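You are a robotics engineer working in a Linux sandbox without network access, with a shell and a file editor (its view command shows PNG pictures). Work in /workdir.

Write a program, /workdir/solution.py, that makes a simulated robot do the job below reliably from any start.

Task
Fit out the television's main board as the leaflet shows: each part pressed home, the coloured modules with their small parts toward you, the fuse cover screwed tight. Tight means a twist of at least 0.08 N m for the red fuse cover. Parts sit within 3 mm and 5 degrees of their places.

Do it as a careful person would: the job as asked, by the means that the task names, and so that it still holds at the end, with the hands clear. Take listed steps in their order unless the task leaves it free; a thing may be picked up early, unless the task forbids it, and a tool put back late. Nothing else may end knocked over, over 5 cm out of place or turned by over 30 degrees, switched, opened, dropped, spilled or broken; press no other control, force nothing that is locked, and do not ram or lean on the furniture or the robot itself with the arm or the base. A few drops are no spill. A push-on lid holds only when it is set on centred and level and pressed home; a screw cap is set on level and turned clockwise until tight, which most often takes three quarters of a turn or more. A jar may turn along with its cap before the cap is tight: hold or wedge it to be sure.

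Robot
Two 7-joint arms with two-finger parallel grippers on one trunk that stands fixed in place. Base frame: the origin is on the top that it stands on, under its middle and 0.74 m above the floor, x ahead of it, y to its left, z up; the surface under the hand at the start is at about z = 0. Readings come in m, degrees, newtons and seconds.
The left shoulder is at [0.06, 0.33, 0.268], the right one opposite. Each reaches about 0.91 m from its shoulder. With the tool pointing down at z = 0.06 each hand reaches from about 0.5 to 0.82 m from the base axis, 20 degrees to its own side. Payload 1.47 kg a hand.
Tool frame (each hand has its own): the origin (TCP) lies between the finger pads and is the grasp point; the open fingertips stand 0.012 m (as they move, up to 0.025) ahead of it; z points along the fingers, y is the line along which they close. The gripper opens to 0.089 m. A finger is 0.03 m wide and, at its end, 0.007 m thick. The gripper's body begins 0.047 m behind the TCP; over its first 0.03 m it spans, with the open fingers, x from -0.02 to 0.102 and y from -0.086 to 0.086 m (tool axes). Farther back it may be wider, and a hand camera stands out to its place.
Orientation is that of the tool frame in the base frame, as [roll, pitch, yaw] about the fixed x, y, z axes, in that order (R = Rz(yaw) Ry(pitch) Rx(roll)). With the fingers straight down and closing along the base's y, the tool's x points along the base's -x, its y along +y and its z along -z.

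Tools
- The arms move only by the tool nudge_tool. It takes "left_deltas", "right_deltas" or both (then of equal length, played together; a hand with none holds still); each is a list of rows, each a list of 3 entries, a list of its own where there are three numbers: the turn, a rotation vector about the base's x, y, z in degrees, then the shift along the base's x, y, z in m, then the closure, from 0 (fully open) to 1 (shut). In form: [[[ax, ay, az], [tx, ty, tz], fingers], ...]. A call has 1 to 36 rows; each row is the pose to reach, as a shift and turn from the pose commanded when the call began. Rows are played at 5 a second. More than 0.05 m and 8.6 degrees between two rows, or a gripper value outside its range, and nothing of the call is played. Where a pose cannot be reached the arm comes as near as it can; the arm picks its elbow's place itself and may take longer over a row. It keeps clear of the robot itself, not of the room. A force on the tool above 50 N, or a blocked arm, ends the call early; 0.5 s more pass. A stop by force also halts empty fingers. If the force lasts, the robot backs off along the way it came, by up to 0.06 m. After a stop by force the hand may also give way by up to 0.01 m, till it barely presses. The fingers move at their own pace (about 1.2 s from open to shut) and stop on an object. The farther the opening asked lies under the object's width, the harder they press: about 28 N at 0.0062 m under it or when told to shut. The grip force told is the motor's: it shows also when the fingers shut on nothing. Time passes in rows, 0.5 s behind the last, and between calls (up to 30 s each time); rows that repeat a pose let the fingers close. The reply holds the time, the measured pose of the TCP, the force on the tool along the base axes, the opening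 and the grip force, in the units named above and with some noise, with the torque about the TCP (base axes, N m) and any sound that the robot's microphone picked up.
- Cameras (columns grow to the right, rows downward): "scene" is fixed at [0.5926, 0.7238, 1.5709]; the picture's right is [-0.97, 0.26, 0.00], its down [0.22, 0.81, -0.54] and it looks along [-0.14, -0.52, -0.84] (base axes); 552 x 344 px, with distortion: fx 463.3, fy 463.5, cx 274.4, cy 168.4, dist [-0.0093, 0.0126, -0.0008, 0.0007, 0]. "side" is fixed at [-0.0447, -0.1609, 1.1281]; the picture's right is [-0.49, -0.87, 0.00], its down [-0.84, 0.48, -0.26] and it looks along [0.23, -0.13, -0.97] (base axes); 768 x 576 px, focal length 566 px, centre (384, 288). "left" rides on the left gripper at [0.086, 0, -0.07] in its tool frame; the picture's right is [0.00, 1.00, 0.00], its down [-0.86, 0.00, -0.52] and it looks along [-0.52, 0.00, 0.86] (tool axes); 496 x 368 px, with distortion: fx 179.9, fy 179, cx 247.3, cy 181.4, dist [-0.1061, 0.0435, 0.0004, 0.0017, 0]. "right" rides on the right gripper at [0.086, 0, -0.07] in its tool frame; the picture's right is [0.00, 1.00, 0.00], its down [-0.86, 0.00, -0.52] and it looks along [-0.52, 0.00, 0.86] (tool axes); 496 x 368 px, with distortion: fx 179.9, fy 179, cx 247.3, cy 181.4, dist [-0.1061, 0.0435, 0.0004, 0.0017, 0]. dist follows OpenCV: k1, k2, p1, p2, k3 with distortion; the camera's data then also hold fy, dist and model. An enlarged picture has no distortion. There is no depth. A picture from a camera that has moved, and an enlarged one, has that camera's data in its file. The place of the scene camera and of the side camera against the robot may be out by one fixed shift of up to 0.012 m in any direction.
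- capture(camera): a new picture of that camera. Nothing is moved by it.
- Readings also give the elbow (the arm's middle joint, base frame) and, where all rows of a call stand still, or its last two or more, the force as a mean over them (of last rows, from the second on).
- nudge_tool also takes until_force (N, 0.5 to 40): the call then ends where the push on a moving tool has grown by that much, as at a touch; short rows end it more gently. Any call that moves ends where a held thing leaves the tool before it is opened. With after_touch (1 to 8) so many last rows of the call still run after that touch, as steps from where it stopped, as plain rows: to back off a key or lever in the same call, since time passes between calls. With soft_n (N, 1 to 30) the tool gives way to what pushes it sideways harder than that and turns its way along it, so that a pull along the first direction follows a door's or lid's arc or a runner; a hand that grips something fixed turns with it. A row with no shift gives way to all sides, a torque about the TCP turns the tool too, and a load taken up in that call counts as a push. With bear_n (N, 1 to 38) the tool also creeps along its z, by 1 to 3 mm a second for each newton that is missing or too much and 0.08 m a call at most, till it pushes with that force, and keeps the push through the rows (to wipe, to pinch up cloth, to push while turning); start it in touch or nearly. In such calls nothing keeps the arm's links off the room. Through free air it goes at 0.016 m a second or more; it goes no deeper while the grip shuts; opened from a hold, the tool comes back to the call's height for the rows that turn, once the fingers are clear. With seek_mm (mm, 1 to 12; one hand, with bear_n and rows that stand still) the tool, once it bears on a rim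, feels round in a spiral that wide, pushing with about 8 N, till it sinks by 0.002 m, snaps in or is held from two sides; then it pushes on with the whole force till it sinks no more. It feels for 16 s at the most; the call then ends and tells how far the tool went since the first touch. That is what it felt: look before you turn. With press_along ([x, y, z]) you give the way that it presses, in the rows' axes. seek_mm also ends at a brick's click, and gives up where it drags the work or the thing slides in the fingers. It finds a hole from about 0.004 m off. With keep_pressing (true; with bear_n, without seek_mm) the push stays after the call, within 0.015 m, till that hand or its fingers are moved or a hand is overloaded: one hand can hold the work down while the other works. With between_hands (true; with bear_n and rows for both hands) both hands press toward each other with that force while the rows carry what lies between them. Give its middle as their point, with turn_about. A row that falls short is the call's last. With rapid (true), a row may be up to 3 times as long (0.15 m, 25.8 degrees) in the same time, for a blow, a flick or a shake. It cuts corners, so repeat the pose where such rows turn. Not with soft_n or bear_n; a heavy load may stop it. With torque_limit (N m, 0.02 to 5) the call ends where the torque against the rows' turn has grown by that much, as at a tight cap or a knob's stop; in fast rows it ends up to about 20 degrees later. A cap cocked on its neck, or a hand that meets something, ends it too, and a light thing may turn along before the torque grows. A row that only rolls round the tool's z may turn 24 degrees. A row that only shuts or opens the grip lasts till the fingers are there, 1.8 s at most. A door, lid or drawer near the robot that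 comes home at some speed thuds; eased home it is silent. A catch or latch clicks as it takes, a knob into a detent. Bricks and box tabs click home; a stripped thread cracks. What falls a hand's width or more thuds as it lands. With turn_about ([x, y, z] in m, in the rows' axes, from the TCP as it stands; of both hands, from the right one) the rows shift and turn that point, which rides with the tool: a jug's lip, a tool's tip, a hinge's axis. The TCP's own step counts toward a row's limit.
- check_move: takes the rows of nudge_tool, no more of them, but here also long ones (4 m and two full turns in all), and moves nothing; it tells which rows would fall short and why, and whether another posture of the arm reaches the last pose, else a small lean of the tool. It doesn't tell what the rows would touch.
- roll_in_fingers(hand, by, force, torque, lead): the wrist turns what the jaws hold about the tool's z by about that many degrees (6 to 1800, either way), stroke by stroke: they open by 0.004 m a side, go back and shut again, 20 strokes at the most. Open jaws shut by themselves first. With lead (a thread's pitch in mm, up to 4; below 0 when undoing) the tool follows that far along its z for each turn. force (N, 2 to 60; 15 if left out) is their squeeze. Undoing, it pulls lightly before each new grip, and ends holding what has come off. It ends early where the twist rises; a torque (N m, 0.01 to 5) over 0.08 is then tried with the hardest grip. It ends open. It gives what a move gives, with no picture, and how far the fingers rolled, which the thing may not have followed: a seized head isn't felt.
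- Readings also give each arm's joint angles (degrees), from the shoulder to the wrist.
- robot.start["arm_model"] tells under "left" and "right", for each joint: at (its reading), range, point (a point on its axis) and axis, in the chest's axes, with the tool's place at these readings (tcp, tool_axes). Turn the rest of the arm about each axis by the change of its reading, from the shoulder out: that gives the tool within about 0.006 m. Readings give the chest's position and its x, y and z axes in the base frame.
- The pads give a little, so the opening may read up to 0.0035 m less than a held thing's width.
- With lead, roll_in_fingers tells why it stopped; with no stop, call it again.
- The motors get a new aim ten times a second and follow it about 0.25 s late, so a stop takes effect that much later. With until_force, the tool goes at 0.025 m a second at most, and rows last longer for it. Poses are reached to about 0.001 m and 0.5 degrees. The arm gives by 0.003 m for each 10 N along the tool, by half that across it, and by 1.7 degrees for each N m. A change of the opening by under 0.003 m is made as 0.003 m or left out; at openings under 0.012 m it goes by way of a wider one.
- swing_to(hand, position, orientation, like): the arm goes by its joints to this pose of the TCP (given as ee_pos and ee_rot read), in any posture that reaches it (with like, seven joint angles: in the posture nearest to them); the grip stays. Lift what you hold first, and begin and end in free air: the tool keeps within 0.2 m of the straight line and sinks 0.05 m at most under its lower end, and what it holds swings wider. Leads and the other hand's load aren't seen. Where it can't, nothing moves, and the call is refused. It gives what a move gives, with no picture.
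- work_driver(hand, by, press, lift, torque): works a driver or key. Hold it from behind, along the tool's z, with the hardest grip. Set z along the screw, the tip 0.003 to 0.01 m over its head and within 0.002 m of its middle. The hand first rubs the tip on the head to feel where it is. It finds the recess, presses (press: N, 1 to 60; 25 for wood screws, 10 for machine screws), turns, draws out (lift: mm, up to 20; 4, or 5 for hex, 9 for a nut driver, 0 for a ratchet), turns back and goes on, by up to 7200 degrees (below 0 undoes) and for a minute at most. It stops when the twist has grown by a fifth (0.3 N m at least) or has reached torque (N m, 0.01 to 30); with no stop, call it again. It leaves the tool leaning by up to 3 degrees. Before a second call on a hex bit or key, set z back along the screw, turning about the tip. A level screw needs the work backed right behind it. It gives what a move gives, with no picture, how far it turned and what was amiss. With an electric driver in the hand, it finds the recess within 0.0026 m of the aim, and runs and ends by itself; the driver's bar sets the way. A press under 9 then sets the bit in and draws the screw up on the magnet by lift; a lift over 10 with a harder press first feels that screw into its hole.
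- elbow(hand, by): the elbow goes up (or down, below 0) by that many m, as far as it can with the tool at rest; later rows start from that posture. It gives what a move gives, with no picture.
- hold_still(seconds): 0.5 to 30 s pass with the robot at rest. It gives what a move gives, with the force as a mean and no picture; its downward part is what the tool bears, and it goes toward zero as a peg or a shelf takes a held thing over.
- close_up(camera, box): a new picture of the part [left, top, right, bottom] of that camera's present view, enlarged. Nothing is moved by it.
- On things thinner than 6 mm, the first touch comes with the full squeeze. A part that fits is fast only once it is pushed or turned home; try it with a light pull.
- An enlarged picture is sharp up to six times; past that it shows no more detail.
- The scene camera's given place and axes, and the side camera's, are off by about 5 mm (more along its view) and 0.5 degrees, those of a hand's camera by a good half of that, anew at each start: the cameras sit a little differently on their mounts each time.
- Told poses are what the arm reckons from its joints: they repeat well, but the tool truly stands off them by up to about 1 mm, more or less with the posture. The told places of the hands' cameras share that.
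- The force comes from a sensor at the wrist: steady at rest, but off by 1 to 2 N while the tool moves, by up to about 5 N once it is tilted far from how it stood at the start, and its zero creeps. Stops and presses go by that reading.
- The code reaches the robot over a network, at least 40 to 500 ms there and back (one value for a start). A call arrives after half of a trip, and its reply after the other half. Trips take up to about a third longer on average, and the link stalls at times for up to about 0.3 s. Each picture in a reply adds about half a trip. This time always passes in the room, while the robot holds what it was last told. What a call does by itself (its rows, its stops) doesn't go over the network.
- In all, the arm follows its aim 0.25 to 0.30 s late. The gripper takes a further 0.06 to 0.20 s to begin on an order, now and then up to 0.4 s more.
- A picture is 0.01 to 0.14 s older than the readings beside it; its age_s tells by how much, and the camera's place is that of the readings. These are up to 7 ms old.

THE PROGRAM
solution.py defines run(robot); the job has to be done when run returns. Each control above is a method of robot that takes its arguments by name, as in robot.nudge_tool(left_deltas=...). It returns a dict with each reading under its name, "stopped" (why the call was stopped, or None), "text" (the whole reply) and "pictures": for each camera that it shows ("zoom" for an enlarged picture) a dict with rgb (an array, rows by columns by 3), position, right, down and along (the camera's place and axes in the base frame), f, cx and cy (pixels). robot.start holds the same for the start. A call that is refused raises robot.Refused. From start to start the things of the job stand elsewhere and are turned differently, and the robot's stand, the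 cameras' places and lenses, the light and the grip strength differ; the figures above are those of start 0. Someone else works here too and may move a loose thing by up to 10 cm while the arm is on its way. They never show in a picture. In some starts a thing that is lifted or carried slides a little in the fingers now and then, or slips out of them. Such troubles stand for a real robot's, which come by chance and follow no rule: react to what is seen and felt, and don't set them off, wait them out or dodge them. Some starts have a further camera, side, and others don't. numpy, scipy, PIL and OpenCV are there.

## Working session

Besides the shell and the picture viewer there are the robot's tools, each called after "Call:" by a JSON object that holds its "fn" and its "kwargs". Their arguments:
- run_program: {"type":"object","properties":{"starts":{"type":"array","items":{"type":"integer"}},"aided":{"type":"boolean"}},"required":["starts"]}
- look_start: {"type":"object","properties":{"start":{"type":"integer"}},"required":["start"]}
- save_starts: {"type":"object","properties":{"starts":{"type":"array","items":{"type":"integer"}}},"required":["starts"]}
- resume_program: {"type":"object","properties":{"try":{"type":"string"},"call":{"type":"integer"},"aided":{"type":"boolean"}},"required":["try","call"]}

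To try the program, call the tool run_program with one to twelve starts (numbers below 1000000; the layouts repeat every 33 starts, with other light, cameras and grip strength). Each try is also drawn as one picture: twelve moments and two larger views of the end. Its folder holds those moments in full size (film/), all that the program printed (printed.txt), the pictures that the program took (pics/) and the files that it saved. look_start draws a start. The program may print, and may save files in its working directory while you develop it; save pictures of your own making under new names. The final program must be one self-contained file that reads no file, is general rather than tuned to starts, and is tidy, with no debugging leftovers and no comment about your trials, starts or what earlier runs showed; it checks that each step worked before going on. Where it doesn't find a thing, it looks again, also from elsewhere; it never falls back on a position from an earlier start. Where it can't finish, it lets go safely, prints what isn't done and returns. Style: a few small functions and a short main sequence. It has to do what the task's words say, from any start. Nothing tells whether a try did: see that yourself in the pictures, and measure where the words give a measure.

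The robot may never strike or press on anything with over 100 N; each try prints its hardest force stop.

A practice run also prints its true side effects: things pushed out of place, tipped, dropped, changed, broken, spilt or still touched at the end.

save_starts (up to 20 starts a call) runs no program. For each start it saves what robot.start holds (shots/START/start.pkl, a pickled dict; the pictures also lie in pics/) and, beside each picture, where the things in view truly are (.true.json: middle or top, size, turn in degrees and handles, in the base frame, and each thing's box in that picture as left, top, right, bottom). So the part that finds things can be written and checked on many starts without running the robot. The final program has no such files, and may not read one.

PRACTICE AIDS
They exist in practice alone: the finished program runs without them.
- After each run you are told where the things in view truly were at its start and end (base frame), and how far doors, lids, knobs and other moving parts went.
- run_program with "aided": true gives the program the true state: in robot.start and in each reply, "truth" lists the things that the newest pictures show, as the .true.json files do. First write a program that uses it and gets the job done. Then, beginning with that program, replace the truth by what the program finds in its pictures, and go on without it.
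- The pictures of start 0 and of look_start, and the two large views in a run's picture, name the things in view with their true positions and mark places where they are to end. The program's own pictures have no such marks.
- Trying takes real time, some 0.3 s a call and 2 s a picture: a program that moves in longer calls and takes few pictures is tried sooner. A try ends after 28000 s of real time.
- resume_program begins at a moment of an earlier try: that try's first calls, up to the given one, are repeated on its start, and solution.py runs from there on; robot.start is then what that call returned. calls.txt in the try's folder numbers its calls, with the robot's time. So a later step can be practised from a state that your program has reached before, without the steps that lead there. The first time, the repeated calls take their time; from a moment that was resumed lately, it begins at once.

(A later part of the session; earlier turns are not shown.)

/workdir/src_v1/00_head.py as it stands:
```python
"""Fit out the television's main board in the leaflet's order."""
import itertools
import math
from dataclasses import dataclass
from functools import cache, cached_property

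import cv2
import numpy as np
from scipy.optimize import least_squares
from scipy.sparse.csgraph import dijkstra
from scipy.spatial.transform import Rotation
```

```bash
cd /workdir && wc -l src/*.py && cat src/00_head.py src/10_geometry.py src/15_models.py src/16_palette.py
```

```text
   12 src/00_head.py
  161 src/10_geometry.py
  101 src/15_models.py
   19 src/16_palette.py
  120 src/20_arm.py
  118 src/25_clearance.py
  177 src/30_vision.py
  150 src/35_search.py
  102 src/40_motion.py
  133 src/50_cell.py
  131 src/55_survey.py
  192 src/60_plan.py
  101 src/70_handle.py
  113 src/75_fasten.py
   71 src/80_job.py
   13 src/90_main.py
 1714 total
"""Fit out the television's main board in the leaflet's order."""
import itertools
import math
from contextlib import suppress
from dataclasses import dataclass
from functools import cache, cached_property

import cv2
import numpy as np
from scipy.optimize import least_squares
from scipy.sparse.csgraph import dijkstra
from scipy.spatial.transform import Rotation
# ---------------------------------------------------------------- poses and solids

MM = 0.001
X, Y, Z = np.eye(3)


def unit(v):
    return v / np.maximum(np.linalg.norm(v, axis=-1, keepdims=True), 1e-12)


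def pose(at=(0, 0, 0), axes=np.eye(3)):
    out = np.eye(4)
    out[:3, :3], out[:3, 3] = axes, at
    return out


def turn(axis, degrees):
    return pose(axes=Rotation.from_rotvec(np.radians(degrees) * np.asarray(axis)).as_matrix())


def inverse(T):
    return pose(-T[:3, :3].T @ T[:3, 3], T[:3, :3].T)


def apply(T, points):
    return np.asarray(points) @ T[:3, :3].T + T[:3, 3]


def displaced(T, step):
    """T shifted by step[:3] and turned about its own origin by the rotation vector step[3:], in outer axes."""
    return pose(T[:3, 3] + step[:3], Rotation.from_rotvec(step[3:]).as_matrix() @ T[:3, :3])


def step_between(A, B):
    return np.r_[B[:3, 3] - A[:3, 3], Rotation.from_matrix(B[:3, :3] @ A[:3, :3].T).as_rotvec()]


def spread(shift_mm, degrees, axes=np.eye(3), pivot=np.zeros(3)):
    """How far a pose may be out: a column for each of three shifts along the axes and three turns about them."""
    ways = np.block([[axes, np.cross(pivot, axes.T).T], [0 * axes, axes]])
    return ways * (np.r_[np.ones(3) * shift_mm * MM, np.radians(np.ones(3) * degrees)] + 1e-6)


def angle(a, b):
    """Degrees between unit vectors."""
    return np.degrees(np.arccos(np.clip((a * b).sum(-1), -1, 1)))


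def lattice(xs, ys, zs=(0.0,)):
    return np.array(list(itertools.product(xs, ys, zs)))


def around(centre, radius):
    """Points all round the centre."""
    return centre + radius * unit(lattice(*[(-1, 0, 1)] * 3))


class Solid:
    """A convex body between two polygons (mm), with its faces for ray casting and its edges for matching."""

    def __init__(self, colour, low, high, bevel=0.0, smooth=False):
        self.colour, self.bevel, self.smooth = colour, bevel * MM, smooth
        low, high = np.array(low, float) * MM, np.array(high, float) * MM
        self.corners = np.vstack([low, high])
        self.middle = (self.corners.min(0) + self.corners.max(0)) / 2
        self.half = np.ptp(self.corners, axis=0) / 2
        n = len(low)
        sides = unit(np.cross(np.roll(low, -1, 0) - low, high - low))
        lid = unit(np.cross(low[1] - low[0], low[2] - low[1]))
        self.normals = np.vstack([sides, -lid, lid])
        self.offsets = (self.normals * np.vstack([low, low[0], high[0]])).sum(1)
        rows = []
        for i in range(n):
            j = (i + 1) % n
            for a, b, face, soft in ((low[i], low[j], -lid, 0), (high[i], high[j], lid, 0),
                                     (low[i], high[i], sides[i - 1], smooth)):
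                count = int(np.clip(np.round(np.linalg.norm(b - a) / (2 * MM)), smooth, 30))
                rows += [np.r_[a + (b - a) * (k + 0.5) / count, unit(b - a), sides[i], face, soft]
                         for k in range(count)]
        self.edges = np.reshape(rows, (-1, 13))

    def shifted(self, by):
        return Solid(self.colour, *np.split(self.corners / MM + by, 2), self.bevel / MM, self.smooth)

    def depth(self, eye, rays):
        """Where each ray enters, in units of its length; inf for a miss."""
        slope = rays @ self.normals.T
        reach = (self.offsets - self.normals @ eye) / np.where(np.abs(slope) < 1e-12, 1e-12, slope)
        enter = np.where(slope <= -1e-12, reach, -np.inf).max(1)
        leave = np.where(slope > -1e-12, reach, np.inf).min(1)
        return np.where((enter <= leave) & (enter > 0), enter, np.inf)

    def outline(self, eye):
        """Points and directions of the edges that face the eye, and which of them are contours."""
        point, along, one, other, soft = np.split(self.edges, [3, 6, 9, 12], axis=1)
        faces = [((eye - point) * normal).sum(1) > 0 for normal in (one, other)]
        contour = faces[0] != faces[1]
        keep = contour | (faces[0] & (soft[:, 0] == 0))
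        outward = unit(np.cross(along, eye - point))
        outward *= np.sign((outward * (one + other)).sum(1, keepdims=True))
        outward = np.where(contour[:, None], outward, unit(one + other))
        core = (one + other) / (1 + (one * other).sum(1, keepdims=True))
        return point[keep], (self.bevel * (outward - core))[keep], along[keep], contour[keep]


def span(extent):
    return (-extent / 2, extent / 2) if np.isscalar(extent) else extent


def block(colour, x, y, z, at=(0, 0), bevel=0.0):
    """A box; each extent is a range, or a size about the middle."""
    (x0, x1), (y0, y1) = np.add(span(x), at[0]), np.add(span(y), at[1])
    low, high = ([(x0, y0, h), (x1, y0, h), (x1, y1, h), (x0, y1, h)] for h in span(z))
    return Solid(colour, low, high, bevel)


def drum(colour, diameter, z, at=(0, 0), bevel=0.0, top=None):
    """An upright cylinder, or a cone that narrows to the diameter top."""
    angles = np.arange(24) * np.pi / 12
    circle = np.c_[np.cos(angles), np.sin(angles)] * 1.004 / 2
    low, high = (np.c_[circle * d + at, np.full(24, h)] for d, h in zip((diameter, top or diameter), z))
    return Solid(colour, low, high, bevel, smooth=True)


def paint(solid):
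    """A patch of colour that has no edges to match."""
    solid.edges = np.empty((0, 13))
    return solid


def cast(bodies, eye, rays):
    """Depth and colour of the first solid on each ray; bodies are (solids, pose) pairs."""
    depth, colour = np.full(len(rays), np.inf), np.full(len(rays), -1)
    lengths = np.linalg.norm(rays, axis=1)
    for solids, T in bodies:
        start, ways = apply(inverse(T), eye), rays @ T[:3, :3]
        for solid in solids:
            to = solid.middle - start
            near = np.flatnonzero(to @ to - (ways @ to / lengths) ** 2 <= solid.half @ solid.half)
            found = solid.depth(start, ways[near])
            first = found < depth[near]
            depth[near[first]], colour[near[first]] = found[first], solid.colour
    return depth, colour


class Skin:
    """Points spread evenly over what shows of some solids from six sides; each stands for the same area."""

    def __init__(self, solids, count=400):
        corners = np.vstack([solid.corners for solid in solids])
        low, size = corners.min(0), np.ptp(corners, axis=0)
        self.area, rows = 2 * size @ np.roll(size, 1) / count, []
        for normal in (X, Y, Z, -X, -Y, -Z):
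            counts = np.where(normal, 1, np.ceil(size / np.sqrt(self.area))).astype(int)
            eye = low + size / 2 + 50 * normal
            rays = low + size * (np.array(list(np.ndindex(*counts))) + 0.5) / counts - eye
            depth, colour = cast([(solids, np.eye(4))], eye, rays)
            hit = np.isfinite(depth)
            rows.append(np.c_[eye + rays[hit] * depth[hit, None], np.tile(normal, (hit.sum(), 1)), colour[hit]])
        self.points, self.normals, colours = np.split(np.vstack(rows), [3, 6], axis=1)
        self.colours = colours[:, 0].astype(int)
# ---------------------------------------------------------------- the parts and the bench, in mm
# A part's frame lies in the middle of its foot: x across its thickness, y along its width, z up.

WOOD, SLATE, CIRCUIT, PAPER, BLACK, METAL, WHITE, RED, ORANGE, COPPER, YELLOW, GREEN, BLUE, UNKNOWN = range(14)


@dataclass(eq=False)
class Kind:
    name: str
    solids: list
    socket: list
    marks: tuple = ()           # details that tell its ends apart
    seat: float = 29.0          # height of its foot once home
    mouth: float = 37.0         # height of its foot where it first meets the board's fittings
    lean: float = 16.0          # degrees that the tool may lean as it puts the part in
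    ways: int = 2               # how many ways round it may go in
    push: float = 38.0          # newtons that it is pressed with at most
    snaps: bool = True          # whether it is heard to go home

    def __post_init__(self):
        corners = np.vstack([solid.corners for solid in self.solids])
        self.middle = Z * corners[:, 2].max() / 2
        self.half = np.abs(corners - self.middle).max(0)
        self.corners, self.radius = corners, np.linalg.norm(corners - self.middle, axis=1).max()
        self.hull = block(UNKNOWN, *(2 * self.half[:2] / MM + 2), (0, 2 * self.half[2] / MM + 1))
        self.skin = Skin(self.solids)
        self.round = self.ways > 2
        self.spins = np.array([turn(Z, 360 * way / self.ways) for way in range(self.ways)])


def collar(colour, x, y, wall=2.4, top=37):
    """A socket's frame; the hollow is drawn as a thin lid."""
    return [block(colour, x, y, (29, top)), block(UNKNOWN, x - 2 * wall, y - 2 * wall, (top, top + 0.02))]


def ring(colour, outer, inner, top):
    return [drum(colour, outer, (29, top)), drum(UNKNOWN, inner, (top, top + 0.02))]


def module(name, colour):
    small_parts = paint(block(UNKNOWN, (-0.9, -0.8), 42, (9, 37)))
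    return Kind(f"{name} module", [block(colour, 12, 46, (38, 49), bevel=1.2), block(colour, 1.6, 44, (8, 38)),
                                   block(colour, 5, 38, (0, 8), bevel=0.8), small_parts],
                collar(colour, 11.6, 44, wall=2.7), ways=1)


MODULES = {name: module(name, colour) for name, colour in
           dict(blue=BLUE, yellow=YELLOW, red=RED, white=WHITE, green=GREEN).items()}
FLYBACK = Kind("flyback transformer",
               [drum(BLACK, 32, (7, 47.8)), drum(BLACK, 32, (47.8, 51), top=26), drum(RED, 12, (51, 58)),
                drum(RED, 12, (58, 60), top=8), block(YELLOW, 17, 23, (0, 7), bevel=0.8),
                *(block(BLACK, 10.5, 10, (10, 45.7), at=(0, y), bevel=1.2) for y in (-18, 18))],
               collar(BLACK, 23.6, 29.6))
SINK = Kind("heat sink", [block(METAL, 9, 18, (0, 34)), paint(block(METAL, 3, 31, (0, 34))),
                          *(block(METAL, 18, 1.2, (0, 34), at=(0, y)) for y in (-15.4, -12.2, -9, 9, 12.2, 15.4))],
            [block(METAL, 4.3, 10.2, (29, 48.8))], marks=(block(UNKNOWN, 6.4, 12.4, (-0.05, 0)),), mouth=49)
CAN = Kind("shield can", [block(COPPER, 25.4, 55.4, (0, 55), bevel=0.3)], collar(METAL, 30.4, 60.6, wall=1.9, top=34.2),
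           marks=tuple(drum(BLACK, 3.6, (55, 55.05), at=(0, y)) for y in (-13.8, 0, 13.8)),
           mouth=79, push=20, snaps=False)
CAPACITOR = Kind("capacitor", [drum(BLUE, 24.5, (0, 41.8), bevel=1), drum(METAL, 19, (41.8, 42))],
                 ring(METAL, 32, 25.8, 39), mouth=39, ways=12)
TUNER = Kind("tuner", [block(METAL, 18, 54, (6.5, 46.6), bevel=0.5), block(YELLOW, 7.3, 44.5, (0, 6.5), bevel=0.8)],
             collar(BLACK, 13.6, 51.7))
RELAY = Kind("relay", [block(ORANGE, 17.6, 21.6, (11.5, 35), bevel=1.2), block(BLACK, 18, 22, (7, 11.5), bevel=0.5),
                       block(YELLOW, 11.5, 14.5, (0, 7), bevel=0.8)], collar(BLACK, 17.7, 21.4))
FUSE = Kind("fuse", [drum(WHITE, 6, (6, 26)), *(drum(METAL, 6.3, z, bevel=0.5) for z in ((0, 6), (26, 32)))],
            ring(BLACK, 13.9, 6.7, 48), seat=30, mouth=48, lean=46, ways=12, push=12, snaps=False)
COVER = Kind("fuse cover", [drum(RED, 23.2, (0, 27.5))], [], marks=(drum(UNKNOWN, 15, (-0.05, 0)),),
             seat=41.5, mouth=62, lean=1, ways=12, push=3, snaps=False)
POWER = Kind("power transformer",
             [block(BLACK, 16.3, 44, (7, 45)), block(YELLOW, 35.5, 28.8, (14.4, 37.3), bevel=3),
              block(YELLOW, 20.5, 26.5, (0, 7), bevel=0.8),
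              *(block(BLACK, 35.6, 31.5, z) for z in ((7, 8.6), (12.7, 14.4), (37.3, 39.1)))], collar(BLACK, 27.7, 33.7))

# The leaflet's steps, with each socket's place from the middle of the board.
STEPS = [(MODULES["blue"], (72.6, -8.9)), (MODULES["yellow"], (72.6, 58.3)), (MODULES["red"], (72.6, 125.4)),
         (FLYBACK, (72.6, -128.1)), (SINK, (72.6, -70.0)), (SINK, (5.5, -22.0)),
         (MODULES["white"], (5.5, 45.2)), (MODULES["green"], (5.5, 122.2)), (CAN, (5.5, 45.2)), (CAN, (5.5, 122.2)),
         (CAPACITOR, (5.5, -78.1)), (CAPACITOR, (5.5, -130.2)), (TUNER, (-65.6, 120.1)),
         (RELAY, (-65.6, 54.9)), (RELAY, (-65.6, 7.9)), (FUSE, (-65.6, -45.2)), (COVER, (-65.6, -45.2)),
         (POWER, (-65.6, -118.3))]

FRAME = [block(CIRCUIT, 211, 331, (27, 29)),
         *(block(BLUE, 221, 16.5, (0, 32), at=(0, y), bevel=0.8) for y in (-173.7, 173.7)),
         *(block(BLUE, 221, 16, (0, 27), at=(0, y)) for y in (-158, 158)),
         *(drum(METAL, 16, (32, 36.5), at=(x, y), bevel=0.6) for x in (-98.3, 98.3) for y in (-169.3, 169.3))]
SOCKETS = [solid.shifted((*at, 0)) for kind, at in STEPS for solid in kind.socket]
BOARD = FRAME + SOCKETS
TRAYS = [block(SLATE, (-99.5, 75.3), (237, 418), (0, 6)), block(SLATE, (-99.5, 36), (-416, -238), (0, 6))]
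NESTS = [*(block(SLATE, 13, 47, (6, 13.5), at) for at in ((-13, 282), (47, 282), (-13, 368), (47, 368), (-73, 368))),
         *(block(SLATE, 22, 26, (6, 13.5), at=(-72.5, y)) for y in (-268, -325)),
         block(SLATE, 16, 55, (6, 13.5), at=(-73, 282)), block(SLATE, 28, 33, (6, 13.5), at=(-2, -277)),
         block(SLATE, 32, 37, (6, 13.5), at=(-2, -366.5)), drum(SLATE, 16, (6, 18.5), at=(-73, -385))]
RACKS = [(list(MODULES.values()), [(-13, 282, 7), (47, 282, 7), (-13, 368, 7), (47, 368, 7), (-73, 368, 7)]),
         ([FUSE], [(-73, -385, 6)])]
TABLE = [block(WOOD, (-415, 435), (-575, 1500), (-40, 0))]
SURROUNDS = [block(UNKNOWN, (430, 600), (-700, 1500), (0, 1500)), block(UNKNOWN, (-900, 600), (-700, -570), (0, 1500)),
             block(UNKNOWN, (-130, 170), (505, 1200), (0, 25)), block(UNKNOWN, (140, 435), (650, 1300), (0, 300))]
# The leaflet on its stand, in a frame that leans back as it does.
LEAFLET = [Solid(PAPER, *([(0, y, 0), (168, y, 91), (0, y, 302)] for y in (210, -210)))]
LEAFLET_LEAN = turn(Y, 28.5)
# How each colour looks beside the bench's wood: shades of a mean tone (see View.tones) and its three spreads.
PALETTE = {
    WOOD: [(-0.18, 0.02, 0.02, 0.21, 0.03, 0.03), (0.07, 0.00, 0.01, 0.18, 0.03, 0.03)],
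    SLATE: [(-0.44, -0.15, -0.27, 0.23, 0.03, 0.03)],
    CIRCUIT: [(-0.18, 0.14, 0.23, 0.20, 0.03, 0.05), (-0.11, 0.09, 0.11, 0.22, 0.03, 0.05),
              (0.14, 0.02, -0.04, 0.19, 0.03, 0.05), (0.48, -0.08, -0.18, 0.20, 0.04, 0.04)],
    PAPER: [(-0.46, 0.10, 0.05, 0.21, 0.04, 0.06), (-0.03, -0.02, -0.06, 0.22, 0.03, 0.05),
            (0.33, -0.12, -0.20, 0.29, 0.03, 0.03)],
    BLACK: [(-1.17, 0.00, -0.08, 0.31, 0.06, 0.09), (-0.70, -0.12, -0.24, 0.34, 0.03, 0.04)],
    METAL: [(0.09, -0.12, -0.18, 0.23, 0.03, 0.04), (0.49, -0.15, -0.23, 0.24, 0.03, 0.04)],
    WHITE: [(-0.34, -0.11, -0.17, 0.31, 0.03, 0.04), (0.69, -0.15, -0.23, 0.15, 0.03, 0.03)],
    RED: [(-0.86, 0.78, -0.04, 0.25, 0.15, 0.08), (-0.20, 0.72, -0.19, 0.24, 0.15, 0.04)],
    ORANGE: [(-0.33, 0.42, 0.48, 0.29, 0.03, 0.08), (-0.11, 0.33, 0.24, 0.27, 0.04, 0.08)],
    COPPER: [(-0.62, 0.27, 0.47, 0.16, 0.03, 0.08), (-0.04, 0.13, 0.24, 0.25, 0.04, 0.04),
             (0.56, -0.04, 0.09, 0.16, 0.07, 0.06)],
    YELLOW: [(-0.52, 0.10, 0.70, 0.25, 0.05, 0.27), (0.18, 0.02, 0.52, 0.20, 0.03, 0.12)],
    GREEN: [(-0.10, -0.64, 0.14, 0.34, 0.14, 0.09)],
    BLUE: [(-0.33, -0.36, -0.66, 0.23, 0.03, 0.03), (-0.14, -0.29, -0.58, 0.28, 0.03, 0.04)],
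}
```

```bash
cd /workdir && cat src/20_arm.py src/25_clearance.py
```

```text
# ---------------------------------------------------------------- the arms' geometry
# Joint angles are in degrees and in the right arm's sense; lengths are those of an arm stretched upward.

SHOULDER = {"left": np.array([0.06, 0.33, 0.268]), "right": np.array([0.06, -0.33, 0.268])}
SENSE = {"left": np.array([-1, 1, -1, 1, -1, 1, -1]), "right": np.ones(7)}
ELBOW, WRIST = np.array([0.0525, 0, 0.293]), np.array([-0.025, 0, 0.6355])
TOOL = pose([-0.101, 0, 0.8824], np.diag([-1, -1, 1]))
PIVOTS = np.array([0 * Z, 0 * Z, 0 * Z, ELBOW, WRIST, WRIST, TOOL[:3, 3]])
LOWEST, HIGHEST = np.array([-175, -116, -175, -3, -175, -95, -175]), np.array([175, 118, 175, 181, 175, 178, 175])
DOWN = pose(axes=np.diag([-1, 1, -1]))
CAMERA = pose([0.086, 0, -0.07], np.array([[0, 1, 0], [-0.8555, 0, -0.5178], [-0.5178, 0, 0.8555]]).T)
WIDEST = 88.9 * MM


def beads(a, b, radius):
    """Balls (centre and radius) that fill a capsule given in mm."""
    count = 1 + int(np.ceil(np.linalg.norm(np.subtract(b, a)) / (0.8 * radius)))
    return np.c_[np.linspace(a, b, count), np.full(count, radius)] * MM


LIMBS = [(0, beads((0, 0, -240), (0, 0, -110), 50)), (1, beads((0, 0, -70), (0, 0, 5), 52)),
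         (2, beads((0, 65, 0), (0, 65, 110), 50)), (2, beads((0, 0, 130), (0, 0, 200), 48)),
         (3, beads((15, 0, 230), (52, 0, 293), 48)), (4, beads((52, -60, 293), (-25, -50, 390), 46)),
         (4, beads((-25, 0, 400), (-25, 0, 470), 43)), (5, beads((-25, -30, 500), (-25, -60, 530), 33)),
         (5, beads((-25, -68, 560), (-25, -85, 635), 35)), (6, beads((-25, -55, 635), (-25, 0, 635), 43)),
         (6, beads((-101, 0, 615), (-101, 0, 700), 42))]
LINK_BALLS = np.vstack([balls for _, balls in LIMBS])
LINK_OF = np.concatenate([[link] * len(balls) for link, balls in LIMBS])
BODY_BALLS = np.vstack([beads((0, -14, -105), (0, 14, -105), 38), beads((0, 0, -150), (0, 0, -130), 42),
                        beads((0, -24, -67), (0, 24, -67), 20), beads((-43, 0, -92), (-43, 0, -106), 19),
                        beads((45, 0, -110), (75, 0, -95), 14), beads((89, -4, -74), (89, 4, -74), 22)])


def tip_ahead(opening):
    """How far the fingertips stand ahead of the TCP."""
    return np.sqrt(0.055 ** 2 - (opening / 2 - 0.009) ** 2) - 0.0299


@cache
def finger_balls(opening):
    """Points on both fingers and balls round their knuckles, in the tool frame."""
    inner, tip = opening / 2 / MM, tip_ahead(opening) / MM
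    skin = [(x, y, tip - back, 0) for back in (0, 5, 10, 16, 23, 31, 40, 50) for x in (-15.5, -8, 0, 8, 15.5)
            for y in (inner, inner + 7 + 0.44 * back)]
    finger = np.vstack([np.array(skin) * MM, beads((0, inner + 22, tip - 64), (0, 42, -90), 20)])
    return np.vstack([finger, finger * [1, -1, 1, 1]])


def moved(T, balls):
    return np.c_[apply(T, balls[:, :3]), balls[:, 3]]


def spin(axis, degrees):
    cross = np.cross(np.eye(3), axis)
    angle = np.radians(degrees)[..., None, None]
    return np.eye(3) + np.sin(angle) * cross + (1 - np.cos(angle)) * (cross @ cross)


def links(side, joints):
    """How each link is displaced from the stretched arm, for rows of joint angles."""
    out = np.tile(pose(SHOULDER[side]), (len(joints), 8, 1, 1))
    for j, pivot in enumerate(PIVOTS):
        R, before = spin(Y if j % 2 else Z, joints[:, j]), out[:, j, :3, :3]
        out[:, j + 1, :3, :3] = before @ R
        out[:, j + 1, :3, 3] = out[:, j, :3, 3] + (before @ (pivot - R @ pivot)[..., None])[..., 0]
    return out


def tool_pose(side, joints):
    return links(side, joints[None])[0, 7] @ TOOL


def arm_balls(side, joints, hand):
    """Centres of the links' balls and then of the hand's (given in the tool frame), for rows of joint angles."""
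    local = np.vstack([LINK_BALLS[:, :3] * [1, SENSE[side][0], 1], apply(TOOL, hand[:, :3])])
    frames = links(side, joints)[:, np.r_[LINK_OF, np.full(len(hand), 7)], :3]
    return np.einsum("nbij,bj->nbi", frames[..., :3], local) + frames[..., 3]


def postures(side, T):
    """Joint angles that reach the tool pose T: a row for each branch and angle of the last joint, NaN if none."""
    q7 = np.repeat(np.arange(-168.0, 169, 4), 2)
    R6 = T[:3, :3] @ TOOL[:3, :3].T @ spin(Z, -q7)
    seen = (SHOULDER[side] - T[:3, 3]) @ R6 - (WRIST - TOOL[:3, 3])
    forearm = WRIST - ELBOW
    with np.errstate(invalid="ignore"):
        bend = np.arccos(((seen ** 2).sum(1) - ELBOW @ ELBOW - forearm @ forearm)
                         / (2 * np.linalg.norm(ELBOW) * np.linalg.norm(forearm)))
        q4 = np.degrees(bend + np.arctan2(*ELBOW[::2]) - np.arctan2(*forearm[::2]))
        wanted = -spin(Y, -q4) @ ELBOW - forearm
        q6 = np.degrees(np.resize([1, -1], len(q7)) * np.arccos(wanted[:, 2] / np.hypot(seen[:, 0], seen[:, 2]))
                        - np.arctan2(seen[:, 0], seen[:, 2]))
    tipped = (spin(Y, q6) @ seen[..., None])[..., 0]
    q5 = np.degrees(np.arctan2(0, wanted[:, 0]) - np.arctan2(tipped[:, 1], tipped[:, 0]))
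    R3 = R6 @ (spin(Y, q4) @ spin(Z, q5) @ spin(Y, q6)).transpose(0, 2, 1)
    shoulder = np.degrees(np.c_[np.arctan2(R3[:, 1, 2], R3[:, 0, 2]), np.arccos(np.clip(R3[:, 2, 2], -1, 1)),
                                np.arctan2(R3[:, 2, 1], -R3[:, 2, 0])])
    rest = np.c_[q4, q5, q6, q7]
    joints = np.vstack([np.c_[shoulder, rest], np.c_[shoulder * [1, -1, 1] + [180, 0, 180], rest]])
    joints = (joints + 180) % 360 - 180
    joints[~((joints > LOWEST + 4) & (joints < HIGHEST - 4)).all(1)] = np.nan
    return joints


def casing(balls):
    return block(UNKNOWN, *np.c_[(balls[:, :3] - balls[:, 3:]).min(0), (balls[:, :3] + balls[:, 3:]).max(0)] / MM)


LIMB_SOLIDS = {side: [casing(balls * [1, sense[0], 1, 1]) for _, balls in LIMBS] for side, sense in SENSE.items()}
PALM = block(UNKNOWN, 42, 172, (-160, -47))


def limbs(side, joints, tcp, opening):
    """The arm and its hand as bodies that may hide things."""
    inner, tip = opening / 2 / MM, tip_ahead(opening) / MM
    finger = Solid(UNKNOWN, *([(-16, inner, z), (16, inner, z), (16, inner + thick, z), (-16, inner + thick, z)]
                              for z, thick in ((tip - 75, 42), (tip + 1, 8))))
    frames = links(side, joints[None])[0]
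    return [([finger, PALM], tcp), ([finger], tcp @ turn(Z, 180)),
            *(([solid], frames[link]) for solid, (link, _) in zip(LIMB_SOLIDS[side], LIMBS))]
# ---------------------------------------------------------------- keeping clear

FAR, SAFE, LINK_MARGIN, ARMS_APART = 40 * MM, 12 * MM, 8 * MM, 14 * MM
LEVER = np.radians([0.65, 0.65, 0.5, 0.55, 0.3, 0.28, 0.12])        # about how far a degree moves the hand
PARKED = np.array([0.0, -20, 0, 68, 0, 122, 0])
EASY = np.array([90, 70, 90, 150, 175, 175, 175])
STAND = [drum(UNKNOWN, 100, (0, 78)), block(UNKNOWN, (-105, 78), 66, (72, 135)),
         block(UNKNOWN, (-260, 20), 220, (780, 1300)),
         *(solid for y in (-330, 330) for solid in (drum(UNKNOWN, 128, (0, 12), at=(60, y)),
                                                    block(UNKNOWN, (-40, 60), 60, (0, 55), at=(0, y))))]
MAST = beads((-12, 0, 140), (-190, 0, 800), 32)


class Obstacles:
    """Boxes round the solids of (solids, pose) bodies, and balls."""

    def __init__(self, bodies, balls):
        boxes = [(T @ pose(solid.middle), solid.half, 0.0) for solids, T in bodies for solid in solids]
        boxes += [(pose(ball[:3]), np.zeros(3), ball[3]) for ball in balls]
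        frames, self.half, self.radius = (np.array(column) for column in zip(*boxes))
        self.middle, self.axes = frames[:, :3, 3], frames[:, :3, :3]
        extent = (np.abs(self.axes) @ self.half[..., None])[..., 0] + self.radius[:, None] + FAR
        self.low, self.high = self.middle - extent, self.middle + extent

    def gaps(self, centres, radii):
        """The least clearance of each row of balls, FAR at most."""
        centres = np.ascontiguousarray(centres.transpose(0, 2, 1))
        low, high = (centres - radii).min(2), (centres + radii).max(2)
        row, box = np.nonzero(((low[:, None] < self.high) & (high[:, None] > self.low)).all(2))
        local = self.axes[box].transpose(0, 2, 1) @ (centres[row] - self.middle[box, :, None])
        out = np.abs(local) - self.half[box, :, None]
        distance = np.sqrt((np.maximum(out, 0) ** 2).sum(1)) + np.minimum(out.max(1), 0)
        gaps = np.full(len(centres), FAR)
        np.minimum.at(gaps, row, (distance - radii).min(1) - self.radius[box])
        return gaps

    def hand_gaps(self, poses, hand):
        poses = np.asarray(poses)
        return np.minimum(*(self.gaps(balls[:, :3] @ poses[:, :3, :3].transpose(0, 2, 1) + poses[:, None, :3, 3], balls[:, 3])
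                            for balls in (hand[hand[:, 3] > 0], hand[hand[:, 3] == 0])))

    def link_gaps(self, side, joints, hand):
        """Clearance of the links from these obstacles, and of the links and the hand from one another."""
        hand = hand[(hand[:, 3] > 0) | (np.arange(len(hand)) % 9 == 0)]
        centres = arm_balls(side, joints, hand)
        radii, link = np.r_[LINK_BALLS[:, 3], hand[:, 3]], np.r_[LINK_OF, np.full(len(hand), 7)]
        a, b = np.nonzero((link - link[:, None] >= 3) | ((link == 7) & (link[:, None] == 5)))
        room = radii[a] + radii[b] + 14 * MM * (link[a] < 5)
        own = (np.linalg.norm(centres[:, a] - centres[:, b], axis=2) - room).min(1)
        limbs = (link >= 2) & (link < 7)
        return np.minimum(own, self.gaps(centres[:, limbs], radii[limbs] + LINK_MARGIN))

    def arm_gaps(self, side, joints, hand):
        return np.minimum(self.link_gaps(side, joints, hand), self.hand_gaps(links(side, joints)[:, 7] @ TOOL, hand))


def hand_balls(opening, load=np.empty((0, 3))):
    """The gripper and the points of what it holds, in the tool frame."""
    return np.vstack([BODY_BALLS, finger_balls(opening), np.c_[load, np.zeros(len(load))]])


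def stride(a, b):
    return np.linalg.norm((b - a) * LEVER, axis=-1)


def find_way(side, start, goal, hand, obstacles, rng, detour=False):
    """Postures to pass through from start to goal with straight moves of the joints, or None."""
    def gaps(joints):
        return obstacles.arm_gaps(side, joints, hand)

    def free(a, b):
        line = np.linspace(a, b, 3 + int(stride(a, b) / (12 * MM)))
        need = np.minimum(SAFE, np.minimum(*(gap - 2 * MM + 0.1 * stride(end, line) for end, gap in ends)))
        return all((gaps(line[part]) >= need[part]).all() for part in np.s_[::4, :])

    ends = list(zip((start, goal), gaps(np.array([start, goal]))))
    if not detour and free(start, goal):
        return [goal]
    for scatter in (20, 35, 55):
        share = rng.choice([0, 0.25, 0.5, 0.75, 1], (160, 1))
        raised = rng.random((160, 1)) * scatter / 55
        nodes = (start + share * (goal - start)) * (1 - raised) + raised * PARKED
        nodes = np.clip(nodes + rng.normal(size=nodes.shape) * scatter * 0.6, LOWEST + 8, HIGHEST - 8)
        nodes = np.vstack([start, goal, nodes[gaps(nodes) > 2 * SAFE][:60]])
        length, checked = stride(nodes[:, None], nodes) + 0.1, set()
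        length[:2, :2] = 0
        for _ in range(80):
            before = dijkstra(length, indices=1, return_predecessors=True)[1]
            way = [0]
            while way[-1] > 1 or len(way) == 1:
                way.append(before[way[-1]])
            if way[-1] < 0:
                break
            for a, b in zip(way, way[1:]):
                if (a, b) not in checked and not free(nodes[a], nodes[b]):
                    length[a, b] = length[b, a] = 0
                    break
                checked.add((a, b))
            else:
                return list(nodes[way[1:]])
    return None


def reachable(side, poses, hand, obstacles, near):
    """The best posture for moving straight through the tool poses: (cost, joints at the first), or None."""
    rows = np.array([postures(side, T) for T in poses])
    rows = rows[:, (rows[..., 5] > 10).all(0) & (stride(rows[:-1], rows[1:]) < 0.3).all(0)]
    slack = np.minimum(rows - LOWEST, HIGHEST - rows).min((0, 2))
    elbows = links(side, rows[-1])[:, 3, 2] @ np.r_[ELBOW, 1]
    cost = (0.5 * stride(near, rows[0]) + 0.02 * np.maximum(20 - slack, 0) + 2 * (0.56 - elbows)
            + 0.01 * np.maximum(45 - rows[..., 3].min(0), 0) + 0.01 * np.maximum(np.abs(rows[0]) - EASY, 0).sum(1))
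    for some in np.split(np.argsort(cost), [6]):
        if len(some):
            gap = np.min([obstacles.link_gaps(side, joints[some], hand) for joints in rows], 0)
            total = np.where(gap < 4 * MM, np.inf, cost[some] + 15 * np.maximum(0.025 - gap, 0))
            if total.min() < np.inf:
                return total.min(), rows[0, some[total.argmin()]]
    return None
```

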